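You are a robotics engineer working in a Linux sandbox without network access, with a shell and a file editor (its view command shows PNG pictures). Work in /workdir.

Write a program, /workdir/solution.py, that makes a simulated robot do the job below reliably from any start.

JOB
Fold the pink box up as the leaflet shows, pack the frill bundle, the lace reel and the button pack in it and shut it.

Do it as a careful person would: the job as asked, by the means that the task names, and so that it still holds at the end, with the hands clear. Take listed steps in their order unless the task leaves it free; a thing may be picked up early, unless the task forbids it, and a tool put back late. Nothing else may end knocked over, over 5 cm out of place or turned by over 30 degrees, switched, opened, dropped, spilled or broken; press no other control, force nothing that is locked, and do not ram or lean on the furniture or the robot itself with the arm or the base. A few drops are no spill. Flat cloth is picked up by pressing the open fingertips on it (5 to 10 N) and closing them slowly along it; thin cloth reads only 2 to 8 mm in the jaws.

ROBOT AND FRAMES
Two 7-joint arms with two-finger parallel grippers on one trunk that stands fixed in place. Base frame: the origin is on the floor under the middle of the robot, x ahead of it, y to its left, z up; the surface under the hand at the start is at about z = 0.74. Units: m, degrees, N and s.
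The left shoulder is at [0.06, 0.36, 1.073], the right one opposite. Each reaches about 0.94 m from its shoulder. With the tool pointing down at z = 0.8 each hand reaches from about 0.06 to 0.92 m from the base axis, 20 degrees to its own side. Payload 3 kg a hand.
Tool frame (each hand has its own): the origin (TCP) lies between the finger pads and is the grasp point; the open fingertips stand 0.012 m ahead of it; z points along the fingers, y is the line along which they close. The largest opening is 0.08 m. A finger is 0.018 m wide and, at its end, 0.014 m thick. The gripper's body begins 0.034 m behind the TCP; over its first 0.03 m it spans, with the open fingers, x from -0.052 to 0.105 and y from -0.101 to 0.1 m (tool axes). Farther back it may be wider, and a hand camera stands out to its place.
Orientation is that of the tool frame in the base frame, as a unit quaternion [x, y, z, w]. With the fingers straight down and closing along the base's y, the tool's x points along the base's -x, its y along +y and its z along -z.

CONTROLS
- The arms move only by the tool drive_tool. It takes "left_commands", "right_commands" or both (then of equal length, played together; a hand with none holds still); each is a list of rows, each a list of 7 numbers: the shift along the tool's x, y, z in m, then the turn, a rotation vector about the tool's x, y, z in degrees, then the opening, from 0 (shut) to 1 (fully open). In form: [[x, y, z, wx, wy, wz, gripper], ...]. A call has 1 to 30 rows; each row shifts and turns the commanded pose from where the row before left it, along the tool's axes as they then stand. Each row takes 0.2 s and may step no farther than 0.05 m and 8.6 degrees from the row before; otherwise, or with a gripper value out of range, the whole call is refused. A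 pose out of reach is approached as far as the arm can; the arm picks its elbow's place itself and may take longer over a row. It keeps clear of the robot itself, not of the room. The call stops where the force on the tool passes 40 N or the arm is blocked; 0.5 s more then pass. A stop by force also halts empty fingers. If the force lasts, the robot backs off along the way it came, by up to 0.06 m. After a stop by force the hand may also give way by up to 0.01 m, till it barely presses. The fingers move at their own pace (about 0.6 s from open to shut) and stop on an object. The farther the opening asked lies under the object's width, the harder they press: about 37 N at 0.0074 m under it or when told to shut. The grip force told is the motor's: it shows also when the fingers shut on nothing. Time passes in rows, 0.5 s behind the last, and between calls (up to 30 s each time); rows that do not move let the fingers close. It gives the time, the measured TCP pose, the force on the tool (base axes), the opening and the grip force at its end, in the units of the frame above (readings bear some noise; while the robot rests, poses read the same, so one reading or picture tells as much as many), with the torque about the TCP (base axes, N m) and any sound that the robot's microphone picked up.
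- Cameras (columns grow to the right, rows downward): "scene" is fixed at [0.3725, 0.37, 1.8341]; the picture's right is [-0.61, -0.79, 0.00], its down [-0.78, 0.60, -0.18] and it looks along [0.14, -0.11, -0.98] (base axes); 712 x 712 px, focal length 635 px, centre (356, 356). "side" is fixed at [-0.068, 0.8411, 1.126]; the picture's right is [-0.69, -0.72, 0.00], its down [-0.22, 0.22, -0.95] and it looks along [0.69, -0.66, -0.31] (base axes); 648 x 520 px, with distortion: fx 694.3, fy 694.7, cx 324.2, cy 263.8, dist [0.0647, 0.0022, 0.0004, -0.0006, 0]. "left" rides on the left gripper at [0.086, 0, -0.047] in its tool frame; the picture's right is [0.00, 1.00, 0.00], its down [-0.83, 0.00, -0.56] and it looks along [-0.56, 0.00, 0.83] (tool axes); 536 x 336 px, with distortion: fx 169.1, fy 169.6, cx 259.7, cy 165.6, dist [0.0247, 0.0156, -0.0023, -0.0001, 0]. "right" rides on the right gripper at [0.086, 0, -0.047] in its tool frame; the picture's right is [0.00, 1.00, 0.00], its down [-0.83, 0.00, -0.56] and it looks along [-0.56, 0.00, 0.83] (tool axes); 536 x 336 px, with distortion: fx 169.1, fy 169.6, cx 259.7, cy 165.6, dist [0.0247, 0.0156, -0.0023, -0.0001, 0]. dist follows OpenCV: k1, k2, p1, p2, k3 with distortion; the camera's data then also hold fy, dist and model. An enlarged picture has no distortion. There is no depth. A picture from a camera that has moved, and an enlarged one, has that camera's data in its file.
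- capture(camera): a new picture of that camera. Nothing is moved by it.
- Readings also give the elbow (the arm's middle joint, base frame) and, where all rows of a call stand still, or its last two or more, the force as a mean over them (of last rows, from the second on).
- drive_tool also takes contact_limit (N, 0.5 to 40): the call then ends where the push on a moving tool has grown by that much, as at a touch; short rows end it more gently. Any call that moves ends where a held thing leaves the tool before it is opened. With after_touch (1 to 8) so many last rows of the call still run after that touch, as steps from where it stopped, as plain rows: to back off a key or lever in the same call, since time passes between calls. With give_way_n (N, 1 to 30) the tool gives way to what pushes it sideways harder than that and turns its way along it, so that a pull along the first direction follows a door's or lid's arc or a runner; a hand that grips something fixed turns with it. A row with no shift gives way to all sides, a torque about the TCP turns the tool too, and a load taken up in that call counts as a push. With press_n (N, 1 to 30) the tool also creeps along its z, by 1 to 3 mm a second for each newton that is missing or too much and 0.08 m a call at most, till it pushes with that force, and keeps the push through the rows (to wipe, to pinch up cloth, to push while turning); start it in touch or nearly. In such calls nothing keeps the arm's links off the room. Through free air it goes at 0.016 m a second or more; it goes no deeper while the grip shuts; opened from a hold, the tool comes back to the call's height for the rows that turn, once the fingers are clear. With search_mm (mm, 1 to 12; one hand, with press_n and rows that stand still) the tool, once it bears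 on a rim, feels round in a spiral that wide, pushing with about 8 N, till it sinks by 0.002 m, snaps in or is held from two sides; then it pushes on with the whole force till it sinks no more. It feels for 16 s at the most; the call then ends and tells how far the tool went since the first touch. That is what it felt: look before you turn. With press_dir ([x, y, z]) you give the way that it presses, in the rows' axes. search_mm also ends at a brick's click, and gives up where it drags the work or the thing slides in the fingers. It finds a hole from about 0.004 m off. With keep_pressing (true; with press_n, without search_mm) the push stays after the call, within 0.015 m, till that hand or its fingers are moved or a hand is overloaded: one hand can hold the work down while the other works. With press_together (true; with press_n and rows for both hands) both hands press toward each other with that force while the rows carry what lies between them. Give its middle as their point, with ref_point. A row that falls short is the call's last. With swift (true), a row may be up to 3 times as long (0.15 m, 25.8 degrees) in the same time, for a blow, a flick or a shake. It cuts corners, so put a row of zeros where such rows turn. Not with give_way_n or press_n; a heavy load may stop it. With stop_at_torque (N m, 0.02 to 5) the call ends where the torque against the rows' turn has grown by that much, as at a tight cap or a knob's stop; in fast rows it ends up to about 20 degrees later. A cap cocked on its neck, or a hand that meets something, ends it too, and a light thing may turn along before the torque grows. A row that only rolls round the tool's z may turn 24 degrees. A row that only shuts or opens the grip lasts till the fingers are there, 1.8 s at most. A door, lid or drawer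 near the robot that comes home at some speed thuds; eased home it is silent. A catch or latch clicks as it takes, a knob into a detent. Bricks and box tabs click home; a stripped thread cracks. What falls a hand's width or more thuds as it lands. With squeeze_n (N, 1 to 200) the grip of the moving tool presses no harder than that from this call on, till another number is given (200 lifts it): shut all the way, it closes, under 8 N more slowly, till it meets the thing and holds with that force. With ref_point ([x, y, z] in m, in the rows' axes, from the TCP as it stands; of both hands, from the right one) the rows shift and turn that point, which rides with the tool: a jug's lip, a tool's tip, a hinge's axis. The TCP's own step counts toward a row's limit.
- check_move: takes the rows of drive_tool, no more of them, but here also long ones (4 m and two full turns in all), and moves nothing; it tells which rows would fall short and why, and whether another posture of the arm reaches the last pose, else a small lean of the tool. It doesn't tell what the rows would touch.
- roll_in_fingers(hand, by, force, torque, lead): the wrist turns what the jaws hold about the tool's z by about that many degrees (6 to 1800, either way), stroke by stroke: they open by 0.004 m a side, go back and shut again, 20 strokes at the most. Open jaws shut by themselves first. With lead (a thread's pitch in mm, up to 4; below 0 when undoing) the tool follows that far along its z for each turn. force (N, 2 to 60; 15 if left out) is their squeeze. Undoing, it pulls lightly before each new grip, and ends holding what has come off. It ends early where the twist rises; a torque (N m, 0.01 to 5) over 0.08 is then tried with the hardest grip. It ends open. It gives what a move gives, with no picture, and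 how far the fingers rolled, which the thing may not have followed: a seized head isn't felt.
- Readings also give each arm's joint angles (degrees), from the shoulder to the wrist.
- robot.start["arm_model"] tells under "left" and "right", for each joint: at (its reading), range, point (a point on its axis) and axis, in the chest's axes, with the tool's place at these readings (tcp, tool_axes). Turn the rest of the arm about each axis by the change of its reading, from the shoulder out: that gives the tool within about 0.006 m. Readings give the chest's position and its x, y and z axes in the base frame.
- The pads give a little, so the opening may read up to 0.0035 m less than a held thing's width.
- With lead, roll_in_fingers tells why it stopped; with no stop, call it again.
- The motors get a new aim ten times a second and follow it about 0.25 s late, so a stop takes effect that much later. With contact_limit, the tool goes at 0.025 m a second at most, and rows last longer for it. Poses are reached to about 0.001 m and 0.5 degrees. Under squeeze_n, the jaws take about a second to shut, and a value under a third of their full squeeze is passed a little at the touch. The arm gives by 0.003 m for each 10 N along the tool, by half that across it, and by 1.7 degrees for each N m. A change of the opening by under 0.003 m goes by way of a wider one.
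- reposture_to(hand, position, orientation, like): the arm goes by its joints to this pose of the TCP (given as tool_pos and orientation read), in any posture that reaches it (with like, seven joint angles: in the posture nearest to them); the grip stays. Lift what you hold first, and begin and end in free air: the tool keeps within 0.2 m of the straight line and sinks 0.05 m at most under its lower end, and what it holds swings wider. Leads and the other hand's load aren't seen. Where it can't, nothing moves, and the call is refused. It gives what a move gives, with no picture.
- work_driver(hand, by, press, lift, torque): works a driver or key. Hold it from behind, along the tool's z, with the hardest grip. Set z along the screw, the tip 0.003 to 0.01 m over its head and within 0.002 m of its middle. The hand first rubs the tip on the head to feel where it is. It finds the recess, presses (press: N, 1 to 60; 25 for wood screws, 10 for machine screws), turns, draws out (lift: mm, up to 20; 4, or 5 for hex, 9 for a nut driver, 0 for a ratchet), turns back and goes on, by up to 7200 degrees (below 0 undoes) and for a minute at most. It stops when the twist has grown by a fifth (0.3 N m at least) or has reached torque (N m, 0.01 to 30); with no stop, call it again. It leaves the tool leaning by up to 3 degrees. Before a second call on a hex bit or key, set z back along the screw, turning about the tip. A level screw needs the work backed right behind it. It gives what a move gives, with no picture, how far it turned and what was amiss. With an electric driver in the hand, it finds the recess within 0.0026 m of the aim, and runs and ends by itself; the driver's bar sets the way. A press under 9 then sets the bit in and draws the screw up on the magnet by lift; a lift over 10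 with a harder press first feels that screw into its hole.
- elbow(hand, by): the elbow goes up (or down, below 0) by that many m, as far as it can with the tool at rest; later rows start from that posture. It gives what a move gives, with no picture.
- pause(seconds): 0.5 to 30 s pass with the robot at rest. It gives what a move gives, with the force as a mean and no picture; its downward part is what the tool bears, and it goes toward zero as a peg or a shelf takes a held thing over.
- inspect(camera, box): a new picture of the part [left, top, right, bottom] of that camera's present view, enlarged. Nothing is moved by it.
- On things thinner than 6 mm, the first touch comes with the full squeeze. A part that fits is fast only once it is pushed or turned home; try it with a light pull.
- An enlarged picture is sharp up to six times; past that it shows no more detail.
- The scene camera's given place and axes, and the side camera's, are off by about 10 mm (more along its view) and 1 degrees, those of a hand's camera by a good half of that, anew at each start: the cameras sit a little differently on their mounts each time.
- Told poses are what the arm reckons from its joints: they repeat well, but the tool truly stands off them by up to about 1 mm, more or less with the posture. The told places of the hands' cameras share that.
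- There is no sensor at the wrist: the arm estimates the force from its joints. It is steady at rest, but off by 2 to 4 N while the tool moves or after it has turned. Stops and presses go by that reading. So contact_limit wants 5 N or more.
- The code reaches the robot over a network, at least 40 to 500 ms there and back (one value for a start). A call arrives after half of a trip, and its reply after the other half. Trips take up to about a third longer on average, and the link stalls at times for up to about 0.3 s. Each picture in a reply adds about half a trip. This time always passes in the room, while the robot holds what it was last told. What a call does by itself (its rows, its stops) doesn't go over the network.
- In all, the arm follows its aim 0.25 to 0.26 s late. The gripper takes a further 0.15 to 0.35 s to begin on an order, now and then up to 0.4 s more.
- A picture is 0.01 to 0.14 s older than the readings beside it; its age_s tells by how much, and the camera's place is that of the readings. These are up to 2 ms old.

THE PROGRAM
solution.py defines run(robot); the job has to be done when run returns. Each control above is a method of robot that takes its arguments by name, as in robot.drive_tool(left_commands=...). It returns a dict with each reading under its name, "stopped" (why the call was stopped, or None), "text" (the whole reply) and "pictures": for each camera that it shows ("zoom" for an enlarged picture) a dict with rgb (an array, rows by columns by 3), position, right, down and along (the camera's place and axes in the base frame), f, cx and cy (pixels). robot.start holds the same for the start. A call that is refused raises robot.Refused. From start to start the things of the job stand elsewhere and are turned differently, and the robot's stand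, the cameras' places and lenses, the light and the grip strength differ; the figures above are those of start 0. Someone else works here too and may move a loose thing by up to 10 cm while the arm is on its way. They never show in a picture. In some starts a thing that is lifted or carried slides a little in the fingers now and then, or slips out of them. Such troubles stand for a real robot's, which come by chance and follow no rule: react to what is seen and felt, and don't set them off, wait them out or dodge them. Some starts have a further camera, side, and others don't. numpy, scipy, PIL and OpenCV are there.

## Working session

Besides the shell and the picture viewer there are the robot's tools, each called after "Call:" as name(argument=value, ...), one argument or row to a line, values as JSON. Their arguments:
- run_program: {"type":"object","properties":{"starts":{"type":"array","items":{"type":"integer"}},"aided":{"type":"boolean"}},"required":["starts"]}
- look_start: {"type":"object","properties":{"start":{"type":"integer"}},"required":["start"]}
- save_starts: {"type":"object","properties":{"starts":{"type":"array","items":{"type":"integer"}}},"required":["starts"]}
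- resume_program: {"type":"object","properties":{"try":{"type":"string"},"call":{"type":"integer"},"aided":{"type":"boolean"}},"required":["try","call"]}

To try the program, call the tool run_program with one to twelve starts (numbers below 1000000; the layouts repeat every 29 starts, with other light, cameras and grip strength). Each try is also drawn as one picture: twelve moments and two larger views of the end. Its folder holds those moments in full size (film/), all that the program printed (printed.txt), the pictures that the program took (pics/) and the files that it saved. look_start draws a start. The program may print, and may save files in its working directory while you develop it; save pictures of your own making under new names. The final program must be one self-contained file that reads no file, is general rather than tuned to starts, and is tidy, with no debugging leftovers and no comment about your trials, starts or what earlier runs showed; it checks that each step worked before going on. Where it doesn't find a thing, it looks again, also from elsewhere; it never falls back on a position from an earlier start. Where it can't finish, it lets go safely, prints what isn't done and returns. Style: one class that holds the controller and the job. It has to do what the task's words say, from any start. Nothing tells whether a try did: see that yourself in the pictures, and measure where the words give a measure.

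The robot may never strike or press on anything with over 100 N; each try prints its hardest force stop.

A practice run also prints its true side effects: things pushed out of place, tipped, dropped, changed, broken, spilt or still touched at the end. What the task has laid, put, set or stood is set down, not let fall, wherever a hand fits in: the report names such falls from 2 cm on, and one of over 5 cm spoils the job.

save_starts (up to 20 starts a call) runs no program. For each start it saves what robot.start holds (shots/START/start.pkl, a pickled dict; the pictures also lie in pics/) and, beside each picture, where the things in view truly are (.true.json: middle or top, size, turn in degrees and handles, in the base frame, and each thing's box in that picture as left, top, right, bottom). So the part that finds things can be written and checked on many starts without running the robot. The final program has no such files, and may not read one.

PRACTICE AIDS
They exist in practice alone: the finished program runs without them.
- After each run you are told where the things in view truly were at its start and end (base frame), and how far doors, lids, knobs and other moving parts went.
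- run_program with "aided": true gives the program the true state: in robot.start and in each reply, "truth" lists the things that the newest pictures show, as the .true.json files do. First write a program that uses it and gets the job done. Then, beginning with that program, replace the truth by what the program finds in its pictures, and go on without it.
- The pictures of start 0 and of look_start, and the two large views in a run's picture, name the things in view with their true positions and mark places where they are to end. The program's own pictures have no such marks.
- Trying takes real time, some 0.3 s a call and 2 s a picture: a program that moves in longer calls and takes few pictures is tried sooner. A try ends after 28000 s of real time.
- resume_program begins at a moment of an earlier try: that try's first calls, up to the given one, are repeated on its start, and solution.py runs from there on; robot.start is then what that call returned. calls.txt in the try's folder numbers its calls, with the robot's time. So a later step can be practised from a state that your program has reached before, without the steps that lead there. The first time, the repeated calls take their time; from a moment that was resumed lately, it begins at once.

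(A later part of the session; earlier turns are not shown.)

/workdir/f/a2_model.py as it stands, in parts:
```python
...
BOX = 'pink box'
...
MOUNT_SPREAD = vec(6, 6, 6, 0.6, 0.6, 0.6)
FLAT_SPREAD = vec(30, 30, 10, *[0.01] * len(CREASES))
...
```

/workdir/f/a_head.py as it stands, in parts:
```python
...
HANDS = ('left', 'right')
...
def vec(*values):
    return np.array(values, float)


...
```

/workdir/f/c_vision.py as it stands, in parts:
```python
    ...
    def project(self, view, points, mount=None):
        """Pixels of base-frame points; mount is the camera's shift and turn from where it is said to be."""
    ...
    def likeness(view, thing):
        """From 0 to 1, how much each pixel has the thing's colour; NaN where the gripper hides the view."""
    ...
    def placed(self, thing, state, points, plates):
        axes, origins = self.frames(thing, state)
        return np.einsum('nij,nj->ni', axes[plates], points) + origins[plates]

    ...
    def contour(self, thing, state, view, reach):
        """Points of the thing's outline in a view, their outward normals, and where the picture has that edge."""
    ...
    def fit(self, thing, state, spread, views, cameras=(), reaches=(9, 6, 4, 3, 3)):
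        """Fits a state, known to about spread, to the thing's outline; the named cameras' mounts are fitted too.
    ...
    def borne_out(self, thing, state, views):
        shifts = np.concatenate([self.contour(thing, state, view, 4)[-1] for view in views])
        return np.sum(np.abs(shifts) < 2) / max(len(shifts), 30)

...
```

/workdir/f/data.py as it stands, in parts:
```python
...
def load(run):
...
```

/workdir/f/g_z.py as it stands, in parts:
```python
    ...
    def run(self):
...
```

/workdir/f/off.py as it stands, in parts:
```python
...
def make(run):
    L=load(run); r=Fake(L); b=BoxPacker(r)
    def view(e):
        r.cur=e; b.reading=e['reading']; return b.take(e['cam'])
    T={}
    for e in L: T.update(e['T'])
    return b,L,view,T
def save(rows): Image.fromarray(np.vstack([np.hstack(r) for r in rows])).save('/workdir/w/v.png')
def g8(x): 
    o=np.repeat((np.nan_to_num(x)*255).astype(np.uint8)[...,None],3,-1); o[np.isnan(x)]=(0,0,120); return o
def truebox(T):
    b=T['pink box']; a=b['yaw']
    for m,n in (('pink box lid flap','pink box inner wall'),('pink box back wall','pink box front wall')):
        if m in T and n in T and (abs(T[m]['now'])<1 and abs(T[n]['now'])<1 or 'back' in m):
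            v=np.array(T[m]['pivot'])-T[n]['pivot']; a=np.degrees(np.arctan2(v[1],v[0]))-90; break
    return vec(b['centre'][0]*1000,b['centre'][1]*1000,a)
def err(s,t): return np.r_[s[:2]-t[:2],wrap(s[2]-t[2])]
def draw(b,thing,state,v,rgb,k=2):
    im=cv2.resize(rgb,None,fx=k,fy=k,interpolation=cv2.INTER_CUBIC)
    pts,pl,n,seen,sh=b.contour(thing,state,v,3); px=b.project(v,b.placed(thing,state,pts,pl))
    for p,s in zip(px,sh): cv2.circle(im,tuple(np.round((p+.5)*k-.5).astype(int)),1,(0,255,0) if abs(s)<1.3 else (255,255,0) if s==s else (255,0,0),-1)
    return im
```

```bash
cd /workdir; cat f/dev.py f/off.py; cat w/tr.py w/lg.py w/v.py; ls runs | tail -30; ls runs/107_start80 runs/107_start80/pics | head -80
```

```text
import pickle, base64, traceback
import sys
np.set_printoptions(precision=1, suppress=True, linewidth=200)
SHORT={'front wall':'fw','wall top':'wt','inner wall':'iw','back wall':'bw','lid':'lid','flap':'fl'}
def short(n): return SHORT.get(n) or n[0][0]+'FN'[n[1]>0]+('fb'[n[2]>0] if len(n)>2 else '')
ARM_MODEL={'left': {'at': [2.91, -20.35, 4.83, 152.86, 2.28, 47.47, 5.9], 'range': [[-164.0, 164.0], [-99.0, 99.0], [-164.0, 164.0], [6.0, 174.0], [-164.0, 164.0], [-33.0, 179.0], [-209.0, 119.0]]}, 'right': {'at': [30.26, -2.05, 5.25, 128.02, 0.21, 54.02, 35.46], 'range': [[-164.0, 164.0], [-99.0, 99.0], [-164.0, 164.0], [6.0, 174.0], [-164.0, 164.0], [-33.0, 179.0], [-209.0, 119.0]]}}
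class Proxy:
    def __init__(s,r): s.r=r; s.trace=[]; s.tag=''; s.start=r.start; s.n=0; s.T={}; s.fresh=set(); s.Refused=r.Refused; s.upd(r.start)
    def upd(s,o):
        t=o.get('truth'); s.fresh=set()
        for x in (t['things'] if isinstance(t,dict) else t or []): s.T[x['name']]=x; s.fresh.add(x['name'])
    def __getattr__(s,k):
        f=getattr(s.r,k)
        def g(**kw):
            s.n+=1; o=f(**kw); s.upd(o); s.last=o; s.trace.append((s.n,k,s.tag,{a:v for a,v in o.items() if a.startswith(('left_','right_')) or a in('t','stopped')})); return o
        return g
class Dev(BoxPacker):
    score=0; once=(); verbose=False; guided=False; tag=''
    def __init__(s,robot,state=None):
        p=Proxy(robot)
        if 'left_tool_pos' not in p.start: p.start=p.pause(seconds=0.5)
        if 'arm_model' not in p.start: p.start=dict(p.start,arm_model=ARM_MODEL)
        super().__init__(p); s.log=[]; s.snaps={}; s.notes=[]
        if state: s.__dict__.update(pickle.loads(base64.b64decode(state)))
    def snap(s,k):
        s.snaps[k]=(s.robot.n,pickle.dumps({a:v for a,v in s.__dict__.items() if a not in('robot','troubles','reading','log','snaps','notes','verbose','guided','tag','shown','cams','joints')}))
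    def take(s,camera):
        v=super().take(camera); p=dict(s.robot.last['pictures'][camera]); p.pop('rgb')
        s.log.append(dict(tag=s.tag,cam=camera,pic=p,truth=s.robot.last.get('truth'),box=s.box.copy(),items=dict(s.items),hand=dict(s.hand),white=dict(s.white),mounts={k:m.copy() for k,m in s.mounts.items()},
            reading={k:x for k,x in s.reading.items() if k not in('pictures','truth','arm_model')}))
        return v
    def tname(s,n):
        if isinstance(n,str): return 'pink box '+{'flap':'lid flap'}.get(n,n)
        lr='right' if n[1]*s.side_of(FRONT)>0 else 'left'
        return 'pink box '+lr+{'side':' side','wing':' lid wing'}.get(n[0],' '+('back' if n[-1]>0 else 'front')+' ear')
    def true(s):
        T=s.robot.T
        if 'pink box' not in T: return None
        b=T['pink box']; a=b['yaw']
        for m,n in (('pink box back wall','pink box front wall'),('pink box right side','pink box left side')):
            if m in s.robot.fresh and n in s.robot.fresh:
                v=np.array(T[m]['pivot'])-T[n]['pivot']; a=np.degrees(np.arctan2(v[1],v[0]))-(0 if 'side' in m else 90); break
        return vec(b['centre'][0]*1000,b['centre'][1]*1000,s.box[2]+wrap(a-s.box[2]),*[T.get(s.tname(n),{}).get('now',np.nan) for n in CREASES])
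    def angles(s):
        t=s.true()
        if t is None: return ''
        d=s.axes.T@(vec(*t[:2],TABLE)-s.origin)
        old=getattr(s,'shown',np.zeros(len(CREASES))); new=np.where(np.abs(t[3:]-old)>2,t[3:],old); s.shown=new
        return ' '.join(f'{short(n)}={a:.0f}' for n,a,b in zip(CREASES,new,old) if a!=b)+f" |{d[0]:.0f},{d[1]:.0f} y{wrap(t[2]-s.place[2]):.0f} t{s.robot.T['pink box']['tilt']:.0f}"
    def find_box(s,views,loose):
        s.log[-1]['loose']=list(loose); ok=super().find_box(views,loose); t=s.true(); s.share=s.borne_out(BOX,s.box,views)
        if t is None: print(f'  look {s.share:.2f}',s.box[:3],' '.join(f'{short(n)}={s.angle(n):.0f}' for n in loose)); return ok
        e=s.box-t; bad=np.abs(e[:2]).max()>3 or abs(e[2])>1.2 or not ok
        off=' '.join(f'{short(n)}={a:.0f}/{b:.0f}' for n,a,b in zip(CREASES,s.box[3:],t[3:]) if n in loose and len(loose)<5 or abs(a-b)>(20 if n[0]=='ear' else 8))
        if s.verbose or bad or s.share<0.85 or any(abs(x)>15 for n,x in zip(CREASES,e[3:]) if n in loose): print(f"  look {s.share:.2f} e{e[:3]} {off}",'BAD'*int(bad))
        if s.guided and (bad or np.nanmax(np.abs(e[3:]))>10): s.box=np.where(np.isnan(t),s.box,t); s.set_frame(t[:3]); return True
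        return ok
    def find_item(s,name,views,spots):
        f=super().find_item(name,views,spots); T=s.robot.T.get(name); s.log[-1].setdefault('sought',[]).append(name)
        if f is None: print(f' {name[:1]}?',end='')
        elif T:
            e=np.r_[f[:2]-np.multiply(T['centre'][:2],1000),wrap(f[2]-T['yaw'],180)*(name!='lace reel')]
            if s.verbose or views[0]['position'][2]<TABLE+150 and (np.abs(e[:2]).max()>5 or abs(e[2])>7): print(f"  {name[:5]} z{views[0]['position'][2]-TABLE:.0f} e{e}")
        return f
    def settle(s):
        n=s.robot.n; m=[s.miss(h) for h in HANDS]; super().settle()
        if s.robot.n>n and s.verbose or max(m)>2 or max(s.miss(h) for h in HANDS)>1.7: print('  settle',s.robot.n-n,np.array(m),np.array([s.miss(h) for h in HANDS]))
    def strayed(s,h):
        r=super().strayed(h)
        if r: print('  strayed',s.robot.n,h,s.measured(h)[0]-s.aim[h][0],turn_between(s.measured(h)[1],s.aim[h][1]))
        return r
    def note(s,*a): print(*[str(x).replace('np.float64','') for x in a],end=' ')
    def brief(s,n): print('%.0f'%s.robot.T.get(s.tname(n),{}).get('now',-99),end=' ')
    def show(s,tag):
        f=lambda v:','.join('%.0f'%x for x in v).replace('-0,','0,')
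        print(f'  {tag}:',*[f"{'FL'[a>0]}({f(s.tip(a))}) F({f(s.force(a))}) g{s.gap(a):.1f}" for a in ARMS],s.angles(),*([[round(x) for x in s.reading[s.hand[a]+'_joint angles']] for a in ARMS] if getattr(s,'joints',0) else ()))
    def move_both(s,front,lid,**kw):
        try: super().move_both(front,lid,**kw)
        except RuntimeError: s.show(f'STOP {s.robot.n}'); print('   ',[l[:150] for l in s.reading['text'].split('\n') if 'short' in l][:1]); raise
        ex=[l[:90] for l in s.reading['text'].split('\n') if 'heard' in l and 'click' not in l]
        ex+=[l[l.find('row'):][:110] for l in s.reading['text'].split('\n') if 'short' in l][:1]
        if ex: print('  ',s.robot.n,ex)
        if s.verbose: s.show(s.robot.n)
    def zoom(s,cam='side',p=(0,0,40),half=200):
        s.cams=getattr(s,'cams',{})
        if cam not in s.cams:
            c=dict(s.robot.capture(camera=cam)['pictures'][cam]); c['size']=c.pop('rgb').shape[:2]; s.cams[cam]=c; s.log.append(None)
        c=s.cams[cam]; q=(s.origin+s.axes@vec(*p))/1000-c['position']; z=q@c['along']
        u=q@c['right']/z*c['f']+c['cx']; v=q@c['down']/z*c['f']+c['cy']; d=half/1000/z*c['f']; H,W=c['size']; e=d*H/W
        s.robot.inspect(camera=cam,box=[int(max(0,u-d)),int(max(0,v-e)),int(min(W,u+d)),int(min(H,v+e))]); s.log.append(None)
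    def play(s,first=0,last=99,tries=True):
        s.__dict__.setdefault('held',None)
        try:
            for k,(_,pl,f,*a) in list(enumerate(s.steps()))[first:last]:
                s.snap(k); s.tag=f.__name__; s.robot.tag=k; print(k,end='; ')
                if tries and k not in s.once: s.attempt(pl,f,*a)
                else:
                    if pl: s.bring_to(pl)
                    f(*a)
            s.snap(k+1)
        except RuntimeError as e: print('FAILED',e); tries and s.recover()
        except Exception: traceback.print_exc()
        s.done()
    def done(s):
        s.snaps['end']=s.robot.n
        print('t',s.reading['t'],'calls',s.robot.n,s.angles()[-22:]); pickle.dump(s.log,open('log.pkl','wb')); pickle.dump(s.snaps,open('snaps.pkl','wb')); pickle.dump(s.robot.trace,open('trace.pkl','wb'))
# offline harness: builds a BoxPacker on logged pictures
import sys; sys.path.insert(0,'/workdir/f')
from data import *
import cv2
src=''.join(open('/workdir/f/'+f+'.py').read() for f in ('a_head','a2_model','b_motion','c_vision','d_survey','e_items','f_fold'))
exec(compile(src,'sol','exec'))
np.set_printoptions(precision=1,suppress=True,linewidth=200)
class Fake:
    def __init__(s,log): s.log=log; s.start=log[0]['reading']
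    def capture(s,camera): return {'pictures':{camera:s.cur['pic']}}
def make(run):
    L=load(run); r=Fake(L); b=BoxPacker(r)
    def view(e):
        r.cur=e; b.reading=e['reading']; return b.take(e['cam'])
    T={}
    for e in L: T.update(e['T'])
    return b,L,view,T
def save(rows): Image.fromarray(np.vstack([np.hstack(r) for r in rows])).save('/workdir/w/v.png')
def g8(x): 
    o=np.repeat((np.nan_to_num(x)*255).astype(np.uint8)[...,None],3,-1); o[np.isnan(x)]=(0,0,120); return o
def truebox(T):
    b=T['pink box']; a=b['yaw']
    for m,n in (('pink box lid flap','pink box inner wall'),('pink box back wall','pink box front wall')):
        if m in T and n in T and (abs(T[m]['now'])<1 and abs(T[n]['now'])<1 or 'back' in m):
            v=np.array(T[m]['pivot'])-T[n]['pivot']; a=np.degrees(np.arctan2(v[1],v[0]))-90; break
    return vec(b['centre'][0]*1000,b['centre'][1]*1000,a)
def err(s,t): return np.r_[s[:2]-t[:2],wrap(s[2]-t[2])]
def draw(b,thing,state,v,rgb,k=2):
    im=cv2.resize(rgb,None,fx=k,fy=k,interpolation=cv2.INTER_CUBIC)
    pts,pl,n,seen,sh=b.contour(thing,state,v,3); px=b.project(v,b.placed(thing,state,pts,pl))
    for p,s in zip(px,sh): cv2.circle(im,tuple(np.round((p+.5)*k-.5).astype(int)),1,(0,255,0) if abs(s)<1.3 else (255,255,0) if s==s else (255,0,0),-1)
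    return im
import pickle,sys,glob,numpy as np
r=sorted(glob.glob('/workdir/runs/%s*'%sys.argv[1]))[0]
T=pickle.load(open(r+'/trace.pkl','rb'))
a,b=int(sys.argv[2]),int(sys.argv[3])
f=lambda v,k=1:','.join('%.0f'%(x*k) for x in v)
for n,k,tag,o in T:
    if a<=n<=b and 'left_tool_pos' in o and k!='capture':
        print(n,k[:5],tag,o['t'],*[f"{h[0]}({f(o[h+'_tool_pos'],1000)}) F({f(o[h+'_contact_force'])}) [{f(o[h+'_joint angles'])}]" for h in ('left','right')],(o['stopped'] or '')[:30])
import pickle,sys,glob,numpy as np
r=sorted(glob.glob('/workdir/runs/%s*'%sys.argv[1]))[0]
L=pickle.load(open(r+'/log.pkl','rb')); tags=sys.argv[2].split(','); last=None
for i,e in enumerate(L):
    if e and e['tag'] in tags and 'loose' in e:
        t=e['truth']; t=t['things'] if isinstance(t,dict) else t
        T={x['name']:x.get('now') for x in t}
        s=[T.get('pink box '+n) for n in('back wall','lid','lid flap')]
        print(i,e['tag'],round(e['reading']['t']),'true',s,'prior',np.round(e['box'][6:9]))
import sys,glob,os
from PIL import Image,ImageDraw
a=sys.argv[1:]+[None]*5
run=sorted(glob.glob('/workdir/runs/*'))[-1] if a[0] in (None,'-') else glob.glob('/workdir/runs/%s*'%a[0])[0]
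cols=int(a[1] or 2); W=int(a[2] or 500)
fs=sorted(glob.glob(run+'/pics/*.png'))
if not os.environ.get('ALL'): fs=[f for f in fs if 'zoom' in f]
fs=fs[int(a[3] or 0):int(a[4]) if a[4] else None]
ims=[Image.open(f).convert('RGB') for f in fs]; ims=[i.resize((W,i.height*W//i.width)) for i in ims]
rows=[ims[i:i+cols] for i in range(0,len(ims),cols)]
M=Image.new('RGB',(W*min(cols,len(ims)),sum(max(i.height for i in r) for r in rows))); y=0;k=0
for r in rows:
    for j,i in enumerate(r):
        M.paste(i,(j*W,y)); ImageDraw.Draw(M).text((j*W+3,y+2),os.path.basename(fs[k])[:-4],fill=(255,255,0)); k+=1
    y+=max(i.height for i in r)
M.save('/workdir/w/v.png'); print(run,len(fs))
093_start47
093_start49
094_start44
095_start44
096_start44
097_start44
098_start38
099_start38
100_start49
101_start49
102_start49
103_start49
104_start67
104_start73
104_start75
104_start78
105_start59
105_start61
105_start62
105_start63
105_start65
105_start68
106_start68
107_start69
107_start70
107_start72
107_start74
107_start77
107_start79
107_start80
runs/107_start80:
calls.txt
film
film.png
log.pkl
pics
printed.txt
snaps.pkl
solution.py
trace.pkl

runs/107_start80/pics:
000_left.json
000_left.png
000_right.json
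000_right.png
000_scene.json
000_scene.png
000_side.json
000_side.png
002_left.json
002_left.png
003_right.json
003_right.png
004_scene.json
004_scene.png
006_left.json
006_left.png
007_right.json
007_right.png
010_left.json
010_left.png
011_right.json
011_right.png
013_left.json
013_left.png
014_right.json
014_right.png
017_left.json
017_left.png
018_right.json
018_right.png
024_left.json
024_left.png
025_right.json
025_right.png
026_scene.json
026_scene.png
028_left.json
028_left.png
029_right.json
029_right.png
032_left.json
032_left.png
033_right.json
033_right.png
035_left.json
035_left.png
036_right.json
036_right.png
039_left.json
039_left.png
040_right.json
040_right.png
046_left.json
046_left.png
047_right.json
047_right.png
048_scene.json
048_scene.png
050_left.json
050_left.png
051_right.json
051_right.png
054_left.json
054_left.png
055_right.json
055_right.png
057_left.json
057_left.png
```

```bash
cd /workdir; cat f/data.py; cat runs/107_start80/printed.txt; cat > f/t16.py <<'E'
from off import *
b,L,view,T=make('107_start80')
print([ (i,e['cam']) for i,e in enumerate(L[:12])])
b.hand=L[10]['hand']; 
V=[view(e) for e in L[:11]]
print(b.white)
t=truebox(T); print(t)
b.box=L[10]['box'].copy(); b.mounts={k:m.copy() for k,m in L[10]['mounts'].items()}
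print(err(b.box,t), b.mounts)
close=V[3:]
b.box,_=b.fit(BOX,b.box,FLAT_SPREAD,close,HANDS,(9,6,4,3,3,3))
print(err(b.box,t), b.mounts)
print([round(b.borne_out(BOX,b.box,[v]),2) for v in close])
ims=[draw(b,BOX,b.box,v,g8(b.likeness(v,BOX)),1) for v in close]
save([ims[0:2],ims[2:4],ims[4:6],ims[6:8]])
E
cd f; python3 t16.py
```

```text
import glob,pickle,numpy as np
from PIL import Image
def load(run):
    log=pickle.load(open(run+'/log.pkl','rb'))
    fs=[f for f in sorted(glob.glob(run+'/pics/*.png')) if not f.split('/')[-1].startswith('000')]
    fs=fs[-len(log):]
    fs=[f for e,f in zip(log,fs) if e]; log=[e for e in log if e]
    for e,f in zip(log,fs):
        e['pic']['rgb']=np.array(Image.open(f).convert('RGB')); t=e['truth']
        e['T']={x['name']:x for x in ((t['things'] if isinstance(t,dict) else t) or [])}
    return log
0; Trying again, as the views of the flat box disagree.
Trying again, as the views of the flat box disagree.
Trying again, as the views of the flat box disagree.
Trying again, as the views of the flat box disagree.
FAILED the views of the flat box disagree
t 131.4 calls 95  |-1,-1 y-0 t0Traceback (most recent call last):
  File "/workdir/f/t16.py", line 2, in <module>
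    b,L,view,T=make('107_start80')
               ~~~~^^^^^^^^^^^^^^^
  File "/workdir/f/off.py", line 12, in make
    L=load(run); r=Fake(L); b=BoxPacker(r)
  File "/workdir/f/data.py", line 4, in load
    log=pickle.load(open(run+'/log.pkl','rb'))
                    ~~~~^^^^^^^^^^^^^^^^^^^^^
FileNotFoundError: [Errno 2] No such file or directory: '107_start80/log.pkl'
```

```bash
cd /workdir/f; sed -i "s#make('107_start80')#make('/workdir/runs/107_start80')#" t16.py; python3 t16.py
```

```text
Traceback (most recent call last):
  File "/workdir/f/t16.py", line 2, in <module>
    b,L,view,T=make('/workdir/runs/107_start80')
               ~~~~^^^^^^^^^^^^^^^^^^^^^^^^^^^^^
  File "/workdir/f/off.py", line 12, in make
    L=load(run); r=Fake(L); b=BoxPacker(r)
                              ~~~~~~~~~^^^
  File "sol", line 155, in __init__
AttributeError: 'Fake' object has no attribute 'Refused'
```

View /workdir/w/v.png

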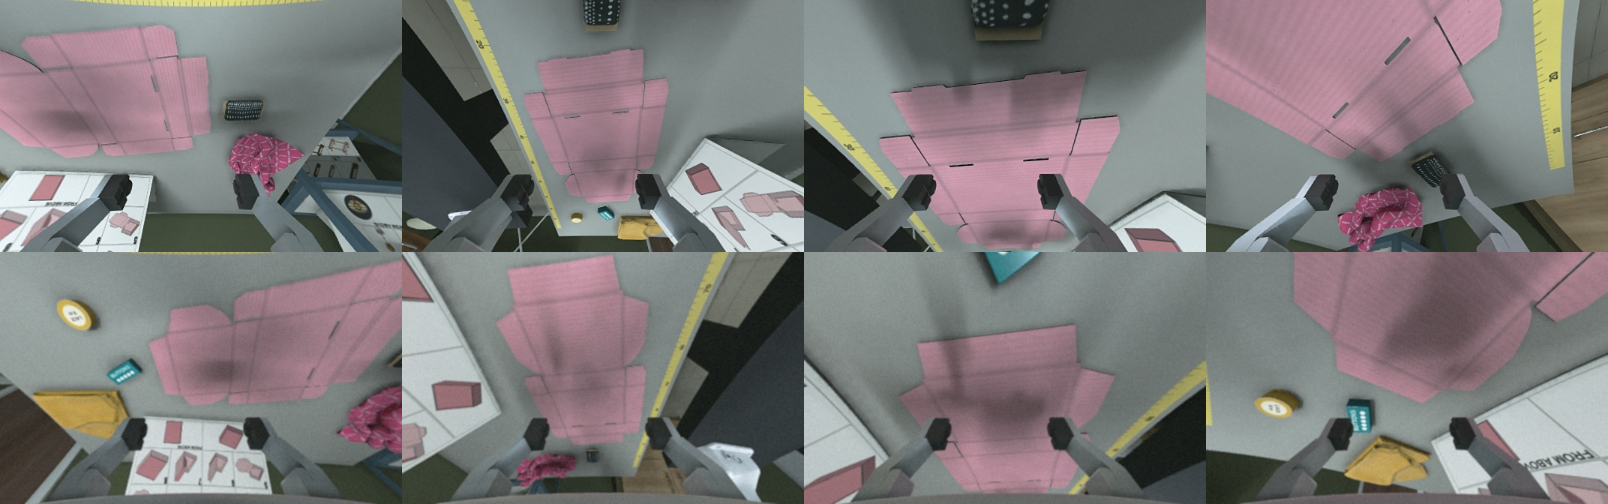

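```bash
cd /workdir/f; sed -i "s/^class Fake:/class Fake:\n    Refused=KeyError/" off.py; sed -i "s/'e_items','f_fold'))/'e_items','f_fold','g_lid','g_z'))/" off.py; python3 t16.py
```

```text
[(0, 'left'), (1, 'right'), (2, 'scene'), (3, 'left'), (4, 'right'), (5, 'left'), (6, 'right'), (7, 'left'), (8, 'right'), (9, 'left'), (10, 'right'), (11, 'left')]
{'left': array([148.8, 160.2, 159.6], dtype=float32), 'right': array([129.5, 137.5, 135.1], dtype=float32), 'scene': array([133.1, 138. , 133.8], dtype=float32)}
[ 518.    87.  -173.3]
[-1.  -1.8  0.3] {'scene': array([0., 0., 0., 0., 0., 0.]), 'left': array([ 7.6, -5.2, -2.3,  0.5,  0.4, -0.2]), 'right': array([-1.2, -0.4, -5.6, -0.1,  0.3, -0. ])}
[-1.4 -1.5  0.3] {'scene': array([0., 0., 0., 0., 0., 0.]), 'left': array([ 6.7, -5.5, -3.5,  0.5,  0.5, -0.2]), 'right': array([-1.2, -0.4, -5.8, -0.1,  0.3, -0.1])}
[np.float64(0.9), np.float64(0.99), np.float64(0.99), np.float64(0.98), np.float64(1.0), np.float64(0.84), np.float64(0.46), np.float64(1.0)]
```

View /workdir/w/v.png

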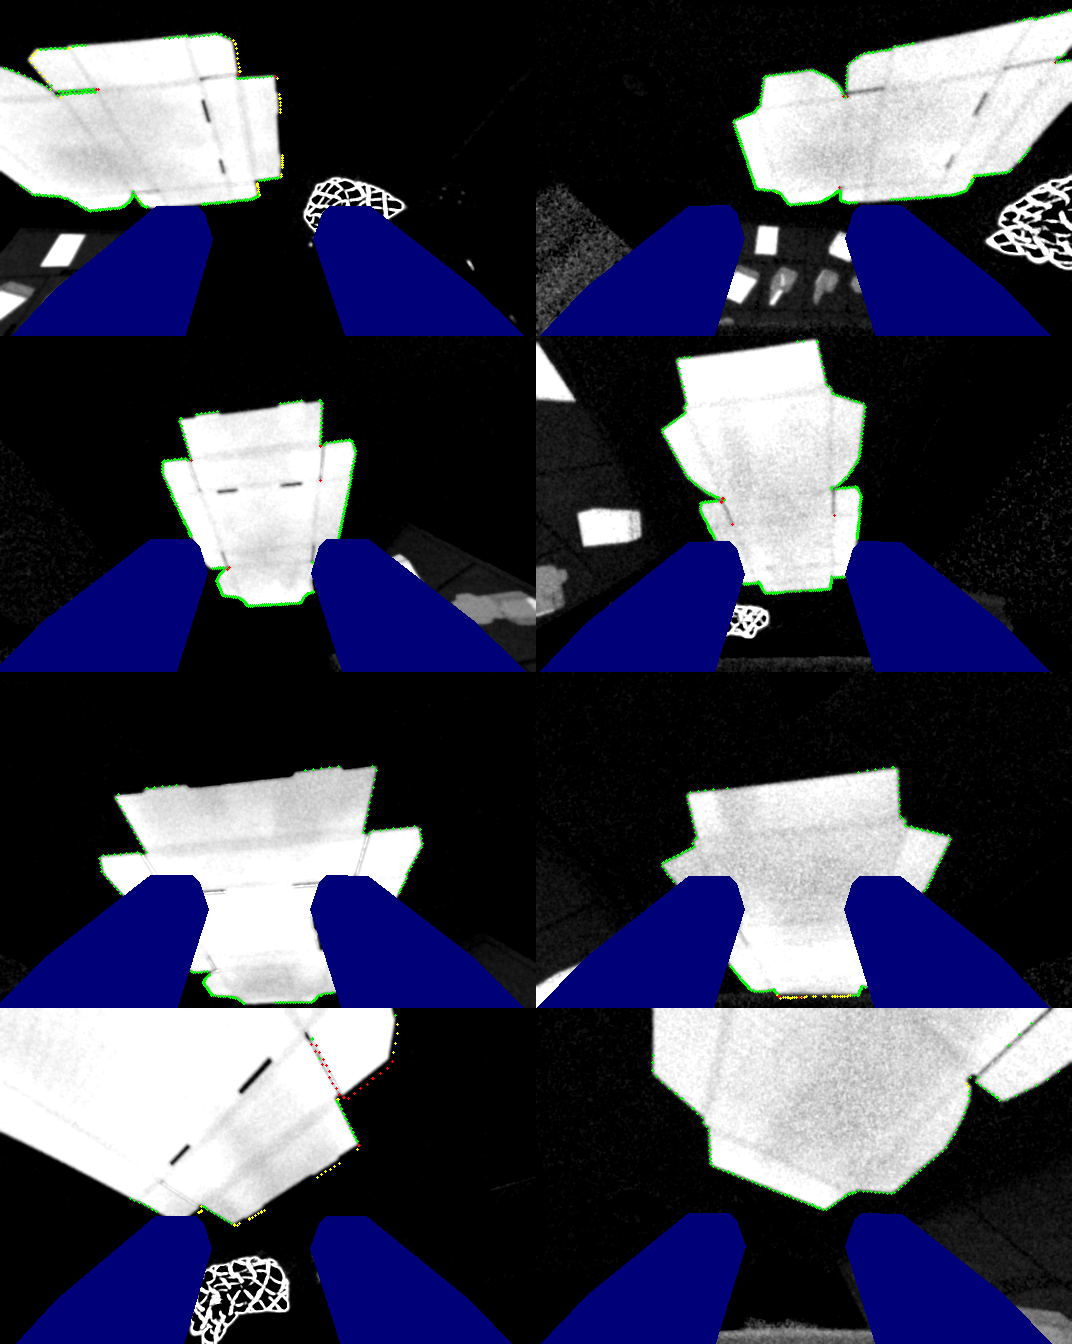

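```bash
cd /workdir/f; cat > t16.py <<'E'
from off import *
b,L,view,T=make('/workdir/runs/107_start80')
b.hand=L[10]['hand']; 
t=truebox(T); print(t)
for k in (0,11,22):
  V=[view(e) for e in L[k:k+11]]
  close=V[3:]
  print([round(e['pic'].get('age_s',-1),2) for e in L[k+3:k+11]])
  for reaches in ((9,6,4,3,3,3),(14,12,9,6,4,3,3,3),(20,20,14,12,9,6,4,3,3,3)):
    b.box=L[k+10]['box'].copy(); b.mounts={c:m.copy() for c,m in L[k+10]['mounts'].items()}
    b.box,_=b.fit(BOX,b.box,FLAT_SPREAD,close,HANDS,reaches)
    print(err(b.box,t), b.mounts['left'],b.mounts['right'],[float(round(b.borne_out(BOX,b.box,[v]),2)) for v in close])
for e in L[3:11:2]: print(e['reading']['left_joint angles'], e['reading']['left_tool_pos'], e['reading']['left_orientation'])
E
python3 t16.py; python3 ../w/tr.py 107_start80 1 22; cat ../runs/107_start80/pics/017_left.json
```

```text
[ 518.    87.  -173.3]
[0.05, 0.04, 0.04, 0.04, 0.03, 0.02, 0.03, 0.05]
[-1.4 -1.5  0.3] [ 6.7 -5.5 -3.5  0.5  0.5 -0.2] [-1.2 -0.4 -5.8 -0.1  0.3 -0.1] [0.9, 0.99, 0.99, 0.98, 1.0, 0.84, 0.46, 1.0]
[-1.5 -1.5  0.3] [ 6.6 -5.5 -3.5  0.5  0.5 -0.2] [-1.2 -0.3 -5.8 -0.1  0.3 -0.1] [0.9, 0.99, 0.99, 0.98, 1.0, 0.83, 0.46, 1.0]
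[-1.5 -1.5  0.3] [ 6.7 -5.5 -3.5  0.5  0.5 -0.2] [-1.2 -0.4 -5.8 -0.1  0.3 -0.1] [0.9, 0.99, 0.99, 0.98, 1.0, 0.83, 0.44, 0.99]
[0.02, 0.02, 0.02, 0.02, 0.04, 0.03, 0.05, 0.03]
[-1.4 -1.3  0.2] [ 6.6 -5.8 -3.6  0.4  0.5 -0.2] [-0.8 -0.  -5.9 -0.1  0.3 -0.1] [0.91, 1.0, 0.99, 0.99, 1.0, 1.0, 0.45, 0.98]
[-1.4 -1.3  0.2] [ 6.6 -5.8 -3.6  0.4  0.5 -0.2] [-0.8 -0.1 -5.9 -0.1  0.3 -0.1] [0.91, 1.0, 0.99, 0.99, 1.0, 1.0, 0.45, 0.99]
[-1.4 -1.3  0.2] [ 6.6 -5.8 -3.6  0.4  0.5 -0.2] [-0.8 -0.1 -5.9 -0.1  0.3 -0.1] [0.91, 1.0, 0.99, 0.99, 1.0, 1.0, 0.43, 0.99]
[0.05, 0.05, 0.04, 0.04, 0.02, 0.03, 0.05, 0.03]
[-1.3 -1.6  0.2] [ 7.1 -5.9 -2.9  0.4  0.4 -0.2] [-0.7  0.5 -6.4  0.   0.2  0. ] [0.95, 0.99, 0.99, 0.98, 1.0, 1.0, 0.39, 1.0]
[-1.3 -1.6  0.2] [ 7.  -5.9 -2.9  0.4  0.4 -0.2] [-0.7  0.5 -6.4  0.   0.2  0. ] [0.95, 0.99, 0.99, 0.98, 1.0, 1.0, 0.39, 1.0]
[-1.3 -1.6  0.2] [ 7.  -5.9 -2.9  0.4  0.4 -0.2] [-0.7  0.5 -6.4  0.   0.2  0. ] [0.95, 0.99, 0.99, 0.98, 1.0, 1.0, 0.39, 1.0]
[14.8, -14.7, 2.5, 149.2, 1.1, 45.7, 16.5] [0.4598, 0.2348, 0.9823] [0.0, 1.0, -0.001, -0.002]
[22.3, -3.9, -4.1, 142.7, -0.1, 41.3, -71.6] [0.5, 0.2153, 0.9524] [0.707, 0.708, -0.002, 0.001]
[20.8, 14.5, -3.2, 144.6, 2.9, 21.0, -74.9] [0.5, 0.2244, 0.822] [0.707, 0.708, -0.002, 0.001]
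[46.1, 9.5, -26.5, 144.3, 9.1, 27.4, 66.7] [0.5012, 0.2143, 0.862] [-0.461, 0.887, 0.0, 0.001]
1 drive 0 2.6 l(423,450,1042) F(0,-1,0) [3,-21,-14,142,-8,72,-7] r(423,-450,1042) F(0,0,1) [-1,-21,-11,142,-7,72,-8] 
5 drive 0 7.0 l(460,235,982) F(-0,-1,-0) [15,-15,2,149,1,46,16] r(460,-145,982) F(-1,0,0) [15,-9,13,143,3,46,26] 
8 drive 0 11.1 l(500,215,952) F(-0,-1,1) [22,-4,-4,143,-0,41,-72] r(500,-126,952) F(2,-1,-3) [18,2,10,136,-0,42,-62] 
11 drive 0 14.5 l(500,224,822) F(0,0,0) [21,14,-3,145,3,21,-75] r(551,-193,822) F(1,-0,-4) [13,21,6,134,-5,26,-68] 
14 drive 0 20.0 l(501,214,862) F(-1,-1,0) [46,10,-26,144,9,27,67] r(550,-183,862) F(-2,0,1) [41,16,-20,133,11,32,67] 
17 drive 0 22.4 l(501,214,862) F(-1,-1,0) [46,10,-26,144,9,27,67] r(550,-183,862) F(-2,0,1) [41,16,-20,133,11,32,67] 
18 drive 0 24.0 l(501,214,907) F(0,-0,0) [47,2,-28,144,2,34,72] r(549,-183,907) F(-1,2,1) [42,11,-22,133,7,37,70] 
19 drive 0 25.9 l(501,264,922) F(-1,-1,0) [43,-2,-31,146,-2,36,69] r(550,-233,923) F(-3,1,2) [39,6,-25,136,4,38,66] 
20 drive 0 29.2 l(424,450,1042) F(-0,-0,2) [40,-31,-49,141,-23,77,8] r(422,-449,1042) F(-0,0,-1) [30,-27,-40,142,-19,75,3] 
{"position": [0.4517, 0.1416, 0.909], "right": [-0.8184, 0.5747, 0.0009], "down": [0.4751, 0.6756, 0.5638], "along": [0.3235, 0.4619, -0.8259], "f": 169.1, "cx": 259.7, "cy": 165.6, "fy": 169.6, "dist": [0.0247, 0.0156, -0.0023, -0.0001, 0], "model": "radial", "age_s": 0.03}
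```

```bash
cd /workdir/f; cat > t16.py <<'E'
from off import *
import off
from scipy.optimize import least_squares
b,L,view,T=make('/workdir/runs/107_start80')
b.hand=L[10]['hand']; 
t=truebox(T); print(t)
V=[view(e) for e in L[0:11]]
close=V[3:]
b.box=L[10]['box'].copy(); b.mounts={c:m.copy() for c,m in L[10]['mounts'].items()}
b.box,_=b.fit(BOX,b.box,FLAT_SPREAD,close,HANDS,(9,6,4,3,3,3))
m0={c:m.copy() for c,m in b.mounts.items()}; s0=b.box.copy()
# per-view box fit with the common mount
for v in close:
    s,sh=b.fit(BOX,s0,FLAT_SPREAD,[v],(),(9,6,4,3,3))
    print(v['camera'],err(s,t),round(sh,2))
# per-view mount fit with the true box
st=s0.copy(); st[:3]=t
for v in close:
    b.mounts={c:m.copy() for c,m in m0.items()}
    s,sh=b.fit(BOX,st,FLAT_SPREAD/1e4,[v],[v['camera']],(9,6,4,3,3))
    print(v['camera'],b.mounts[v['camera']],round(sh,2))
for f in (1,3,10):
    off.MOUNT_SPREAD[:]=vec(6,6,6,.6,.6,.6)*f
    b.mounts={c:m*0 for c,m in m0.items()}
    s,sh=b.fit(BOX,st,FLAT_SPREAD/1e4,close,HANDS,(20,14,9,6,4,3,3))
    print(f,b.mounts['left'],b.mounts['right'],[float(round(b.borne_out(BOX,s,[v]),2)) for v in close])
    s,sh=b.fit(BOX,st,FLAT_SPREAD,close,HANDS,(20,14,9,6,4,3,3))
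    print(f,err(s,t),b.mounts['left'],b.mounts['right'],[float(round(b.borne_out(BOX,s,[v]),2)) for v in close])
print({k:(v.get('now'),v.get('pivot')) for k,v in T.items() if 'pink' in k})
E
python3 t16.py
```

```text
[ 518.    87.  -173.3]
left [-1.8 -4.6  0.4] 0.99
right [-1.6 -0.8  0.2] 0.99
left [-0.9 -2.   0.4] 0.99
right [-1.1 -1.3  0.3] 0.98
left [-1.2 -1.7  0.4] 1.0
right [-1.5 -1.1  0.3] 0.82
left [-0.1 -6.7  0.5] 0.87
right [-1.6 -1.3  0.2] 0.99
left [13.8 -1.9 -1.5  0.7  0.1 -0. ] 0.98
right [ 0.   1.  -5.3  0.   0.2  0.1] 0.99
left [ 9.6 -7.  -4.4  0.5  0.2  0.1] 0.99
right [-1.3  0.7 -4.7 -0.1  0.2  0.2] 0.98
left [ 9.9 -6.7 -4.9  0.5  0.2  0.1] 1.0
right [-1.3  0.3 -5.4 -0.2  0.3  0.2] 0.87
left [10.5  0.6 -0.2  0.7  0.1  0.1] 0.87
right [ 0.6 -0.5 -6.4 -0.   0.1  0.1] 0.99
1 [10.3  0.  -1.4  0.9  0.2  0.2] [-0.9  0.  -5.1 -0.1  0.3  0.1] [0.99, 0.99, 0.82, 0.98, 0.73, 0.82, 0.88, 0.94]
1 [-1.4 -1.5  0.3] [ 6.8 -5.4 -3.4  0.5  0.5 -0.2] [-1.2 -0.3 -5.8 -0.1  0.3 -0.1] [0.91, 0.99, 0.99, 0.98, 1.0, 0.83, 0.4, 1.0]
3 [10.3  0.2 -1.4  0.9  0.2  0.2] [-1.   0.  -5.1 -0.2  0.3  0.1] [0.99, 0.99, 0.81, 0.98, 0.73, 0.83, 0.85, 0.94]
3 [-1.4 -1.5  0.3] [ 6.7 -5.5 -3.5  0.5  0.5 -0.2] [-1.2 -0.3 -5.8 -0.1  0.3 -0.1] [0.91, 0.99, 0.99, 0.98, 1.0, 0.83, 0.44, 0.99]
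10 [10.2  0.1 -1.4  0.9  0.2  0.2] [-0.9  0.  -5.1 -0.2  0.3  0.1] [0.99, 0.99, 0.81, 0.98, 0.72, 0.83, 0.85, 0.94]
10 [-1.4 -1.5  0.3] [ 6.7 -5.5 -3.5  0.5  0.5 -0.2] [-1.2 -0.4 -5.8 -0.1  0.3 -0.1] [0.91, 0.99, 0.99, 0.98, 1.0, 0.83, 0.43, 0.99]
{'pink box': (None, None), 'pink box inside': (None, None), 'pink box inner wall': (-0.0, [0.501, 0.227, 0.741]), 'pink box wall top': (-0.0, [0.502, 0.22, 0.741]), 'pink box lid flap': (0.0, [0.551, -0.199, 0.741]), 'pink box front wall': (-0.0, [0.508, 0.168, 0.741]), 'pink box right front ear': (-0.0, [0.381, 0.149, 0.741]), 'pink scarf': (None, None), 'pink box right lid wing': (0.0, [0.446, -0.135, 0.741]), 'pink box left front ear': (-0.0, [0.636, 0.179, 0.741]), 'pink box lid': (0.0, [0.533, -0.047, 0.741]), 'pink box right back ear': (0.0, [0.399, -0.006, 0.741]), 'pink box back wall': (-0.0, [0.527, 0.006, 0.741]), 'pink box right side': (0.0, [0.417, 0.075, 0.741]), 'pink box left lid wing': (0.0, [0.638, -0.112, 0.741])}
```

```bash
cd /workdir/f; for r in ../runs/10[457]_*; do python3 -c "
import json,sys
for c in ('left','right'):
    j=json.load(open('$r/pics/000_%s.json'%c)); print(j['f'],j['fy'],j['cx'],j['cy'],j['dist'],end=' | ')
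print()"; done | sort | uniq -c
cat > t16.py <<'E'
from off import *
import off,sys
from scipy.optimize import least_squares
def study(run):
  b,L,view,T=make(run)
  b.hand=L[10]['hand']; T={}
  for e in L[:11]: T.update(e['T'])
  t=truebox(T)
  V=[view(e) for e in L[0:11]]
  close=V[3:]
  b.box=L[10]['box'].copy(); b.mounts={c:m.copy() for c,m in L[10]['mounts'].items()}
  b.box,_=b.fit(BOX,b.box,FLAT_SPREAD,close,HANDS,(9,6,4,3,3,3))
  print(run[-11:],err(b.box,t),min(float(round(b.borne_out(BOX,b.box,[v]),2)) for v in close))
  s0=b.box.copy(); M=[]
  for v in close:
    s,sh=b.fit(BOX,s0,FLAT_SPREAD,[v],(),(9,6,4,3,3))
    p,pl,n,seen,shf=b.contour(BOX,s,v,3); k=np.abs(shf)<1.5
    M.append((v,p[k],pl[k],n[k],seen[k]))
  st=s0.copy(); st[:3]=t
  for cam in HANDS:
    MM=[m for m in M if m[0]['camera']==cam]
    def res(x,mode):
        out=[]
        for v,p,pl,n,seen in MM:
            v=dict(v); w=b.placed(BOX,st,p,pl)+(x[6],x[7],x[8]*(mode=='z'))
            if mode=='lens': v['focal']=v['focal']*(1+x[9]/100); v['dist']=[v['dist'][0]+x[10]/100,*v['dist'][1:]]; v['centre']=v['centre']+x[11:13]
            out.append(np.sum((b.project(v,w,x[:6])-seen)*n,axis=1))
        return np.r_[np.concatenate(out),x*0.05]
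    for mode in ('xy','z','lens'):
        r=least_squares(res,np.r_[b.mounts[cam],np.zeros(7)],args=(mode,),loss='soft_l1',f_scale=.5)
        print('   ',cam,mode,r.x[:6],r.x[6:9],r.x[9:] if mode=='lens' else '','rms %.2f'%np.sqrt(np.mean(r.fun**2)))
for r in sys.argv[1:]: study('/workdir/runs/'+r)
E
python3 t16.py 107_start80 107_start70 107_start79 107_start69
```

```text
     17 169.1 169.6 259.7 165.6 [0.0247, 0.0156, -0.0023, -0.0001, 0] | 169.1 169.6 259.7 165.6 [0.0247, 0.0156, -0.0023, -0.0001, 0] | 
107_start80 [-1.4 -1.5  0.3] 0.46
    left xy [ 9.1 -3.2 -2.5  0.6  0.1  0.1] [-1.  -4.2  0. ]  rms 0.30
    left z [ 9.1 -4.6 -0.4  0.6  0.1  0.1] [-1.  -4.2 -2.5]  rms 0.30
    left lens [ 9.1 -2.9 -2.4  0.5  0.2  0. ] [-0.9 -4.3 -0. ] [ 0.2 -0.3  0.2  0.4] rms 0.27
    right xy [-0.8 -0.4 -5.6 -0.1  0.2  0.1] [-0.3 -1.   0. ]  rms 0.34
    right z [-0.8 -3.5 -1.  -0.1  0.2  0.1] [-0.3 -1.  -5.6]  rms 0.34
    right lens [-0.9 -0.5 -6.8 -0.3  0.2  0.1] [-0.2 -1.  -0. ] [0.5 0.  0.1 0.4] rms 0.32
107_start70 [ 2.2 -1.8 -0.5] 0.96
    left xy [-4.2 -3.  -3.9  0.6 -0.1 -0. ] [ 3.3 -2.4  0. ]  rms 0.38
    left z [-4.2 -3.9 -2.5  0.6 -0.1 -0. ] [ 3.3 -2.4 -1.6]  rms 0.38
    left lens [-4.2 -2.5 -4.3  0.5 -0.1 -0. ] [ 3.4 -2.5  0. ] [ 0.4 -0.4  0.   0.9] rms 0.33
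    right xy [-3.  -0.3 -1.5  0.3  1.1  0.4] [-0.  -1.3  0. ]  rms 0.34
    right z [-3.  -0.4 -1.3  0.3  1.1  0.4] [-0.  -1.3 -0.2]  rms 0.34
    right lens [-3.2  0.1 -2.1  0.2  1.1  0.4] [-0.  -1.2  0. ] [ 0.3 -0.  -0.1  0.8] rms 0.31
107_start79 [-0.8 -1.4  0.1] 0.65
    left xy [ -3.7 -11.2  -0.4  -0.   -0.2   0.1] [-1.1 -1.1  0. ]  rms 0.38
    left z [-3.7 -9.9 -2.4 -0.  -0.2  0.1] [-1.1 -1.1  2.4]  rms 0.38
    left lens [ -3.7 -11.2  -1.   -0.1  -0.2   0.1] [-1.1 -1.2 -0. ] [ 0.4 -0.3 -0.1  0.4] rms 0.35
    right xy [  4.   -2.1 -11.5   0.8   0.4   0.2] [-0.1 -1.5  0. ]  rms 0.35
    right z [  4.    4.8 -21.6   0.8   0.4   0.2] [-0.1 -1.5 12.3]  rms 0.35
    right lens [  4.   -1.7 -11.4   0.7   0.3   0.2] [-0.1 -1.5 -0. ] [ 0.  -0.3 -0.3  0.7] rms 0.33
107_start69 [-0.8 -0.1  0.3] 0.98
    left xy [ 1.4 -1.  -0.5 -0.1  0.3 -0.2] [-1.6 -0.8  0. ]  rms 0.31
    left z [ 1.4  0.2 -2.4 -0.1  0.3 -0.2] [-1.6 -0.8  2.3]  rms 0.31
    left lens [ 1.3 -0.9 -0.8 -0.2  0.3 -0.1] [-1.6 -0.9 -0. ] [ 0.3 -0.4  0.1  0.5] rms 0.28
    right xy [ 1.  -1.2 19.5 -0.2 -0.  -0.3] [ 0.6 -0.2  0. ]  rms 0.32
    right z [ 1.  -0.4 18.4 -0.2 -0.  -0.3] [ 0.6 -0.2  1.4]  rms 0.32
    right lens [ 0.9 -1.1 19.1 -0.3 -0.  -0.3] [ 0.7 -0.2 -0. ] [ 0.2 -0.1 -0.2  0.4] rms 0.30
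```

```bash
cd /workdir/f; cat > t17.py <<'E'
from off import *
import sys
for r in sys.argv[1:]:
  L=pickle.load(open('/workdir/runs/'+r+'/log.pkl','rb'))
  print(r)
  for cam in HANDS:
    out=[]
    for e in [e for e in L if e and e['cam']==cam][:6]:
        p=vec(*e['reading'][cam+'_tool_pos'])*1000; R=Rotation.from_quat(e['reading'][cam+'_orientation']).as_matrix()
        out.append(R.T@(vec(*e['pic']['position'])*1000-p))
    print('  ',cam,*out)
E
python3 t17.py 107_start80 107_start70 107_start69; python3 t16.py 104_start67 104_start73 104_start75 104_start78 105_start59 105_start61 105_start62 105_start63 105_start65 105_start68 107_start72 107_start74 107_start77| grep -v -e ' z ' -e lens
```

```text
107_start80
   left [ 85.7  -2.7 -46.6] [ 85.8  -2.5 -46.8] [ 83.   -0.1 -46.7] [ 83.5  -0.2 -46.9] [ 87.9  -1.3 -47.2] [ 85.9  -2.7 -46.6]
   right [ 85.7   0.1 -47. ] [ 85.8   0.1 -47.3] [ 86.    0.1 -47.3] [ 85.6   0.4 -47.9] [ 85.9  -0.3 -47.3] [ 85.6  -0.3 -47.3]
107_start70
   left [ 83.9  -0.7 -47.7] [ 84.1  -0.7 -46.8] [ 85.1   1.6 -47.1] [ 85.1   1.9 -47. ] [ 85.1  -1.9 -47. ] [ 86.1  -2.2 -47. ]
   right [ 85.6  -0.  -47.3] [ 85.9   0.  -47.2] [ 86.    0.  -47.3] [ 85.8  -0.  -47.1] [ 85.5  -0.1 -47.3] [ 85.7  -0.1 -47.4]
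107_start69
   left [ 87.4  -0.1 -46.6] [ 87.6   0.2 -46.8] [ 85.9  -2.1 -47.3] [ 85.8  -2.  -46.9] [ 86.6   1.5 -47.1] [ 87.6   0.8 -47. ]
   right [ 85.6   0.2 -47.3] [ 85.7  -0.1 -47.5] [ 85.6   0.2 -47.6] [ 85.7   0.2 -47.6] [ 86.    0.3 -47.7] [ 86.1   0.1 -47.4]
104_start67 [ 0.5 -1.2 -0.2] 0.96
    left xy [ 0.6 -0.8  5.6 -0.1  0.   0.5] [ 0.8 -1.5  0. ]  rms 0.35
    right xy [ 3.4  2.1  5.3  0.4 -0.2 -0.1] [-0.1 -0.6  0. ]  rms 0.48
104_start73 [-0.1  0.2 -0.2] 0.77
    left xy [ 2.3 -0.9  9.6 -0.1  0.1 -0.4] [ 1.1 -0.4  0. ]  rms 0.36
    right xy [ 3.   2.6 -6.   0.8  0.1  0.5] [-0.8  1.4  0. ]  rms 0.34
104_start75 [-1.6 -1.5  0.5] 0.69
    left xy [ 3.8  0.3  7.8  0.2  0.4 -0.4] [-2.7 -1.   0. ]  rms 0.32
    right xy [ 0.3  4.  -3.   0.6  0.2 -0.1] [ 0.7 -1.9  0. ]  rms 0.32
104_start78 [ 0.4 -1.4 -0.1] 0.59
    left xy [ -0.1   0.4 -11.8   0.2  -0.5  -0.2] [ 1.4 -2.9  0. ]  rms 0.37
    right xy [ -1.2  -1.5 -12.2  -0.5  -0.6  -0. ] [ 0.  -1.1  0. ]  rms 0.28
105_start59 [ 1.  -0.4 -0.1] 0.67
    left xy [-5.1 -9.7 -3.3 -0.2 -0.1 -0.3] [ 1.3 -2.8  0. ]  rms 0.33
    right xy [ 1.  -3.2  5.7  0.1 -0.5 -0.1] [0.4 0.  0. ]  rms 0.29
105_start61 [ 0.3 -1.6 -0.1] 0.65
    left xy [-1.9  7.4  6.  -0.5  0.3  0.1] [ 0.1 -0.2  0. ]  rms 0.31
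    right xy [-1.8  2.4  4.2  0.1  0.2 -0.4] [-0. -2.  0.]  rms 0.34
105_start62 [-0.9 -0.6  0.1] 0.64
    left xy [ -1.5  -3.3 -12.4  -0.7   0.7  -0.3] [-0.6 -2.3  0. ]  rms 0.33
    right xy [-0.2  1.2  2.9  0.  -0.4 -0.1] [-0.4 -0.3  0. ]  rms 0.30
105_start63 [-0.7  0.1  0.2] 0.88
    left xy [ 0.2  0.8 -4.  -0.  -0.2  0.5] [-1.2  0.9  0. ]  rms 0.44
    right xy [ 6.5 -4.2 -3.7 -0.   0.3 -0.3] [-0.1 -0.6  0. ]  rms 0.46
105_start65 [ 1.4 -0.5 -0.2] 0.67
    left xy [ 2.3  0.5  5.8 -0.1 -0.1  0.1] [1.8 0.5 0. ]  rms 0.34
    right xy [ 2.9  3.4 -4.   0.1 -0.3 -0.4] [ 0.4 -1.   0. ]  rms 0.33
105_start68 [-0.8 -2.4  0. ] 0.97
    left xy [ 1.9  2.2 11.7  0.4  0.5  0.1] [-0.8 -3.3  0. ]  rms 0.31
    right xy [ 1.5 -3.3 -4.3 -0.1 -0.4 -0.5] [-0.8 -1.9  0. ]  rms 0.31
107_start72 [-0.5 -0.6  0.2] 0.93
    left xy [ 2.3 -6.  -0.2  0.4  0.3  0.2] [-0.8  0.1  0. ]  rms 0.29
    right xy [-2.1 -1.4 13.6  0.1 -0.4  0.1] [ 0.2 -1.1  0. ]  rms 0.34
107_start74 [ 0.4 -0.5 -0.1] 0.6
    left xy [ 0.1  0.6  2.  -0.9 -0.2  0.1] [0.1 1.  0. ]  rms 0.31
    right xy [ 0.9  2.7 -7.6  0.3  0.7  0.1] [-0.1 -1.1  0. ]  rms 0.34
107_start77 [ 0.1 -0.5  0.1] 0.88
    left xy [ 5.6  1.1  4.6 -0.3 -0.3 -0.3] [-0.2 -0.2  0. ]  rms 0.33
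    right xy [-5.9 -2.1  0.4 -0.4  0.5  0.6] [ 0.4 -0.7  0. ]  rms 0.29
```

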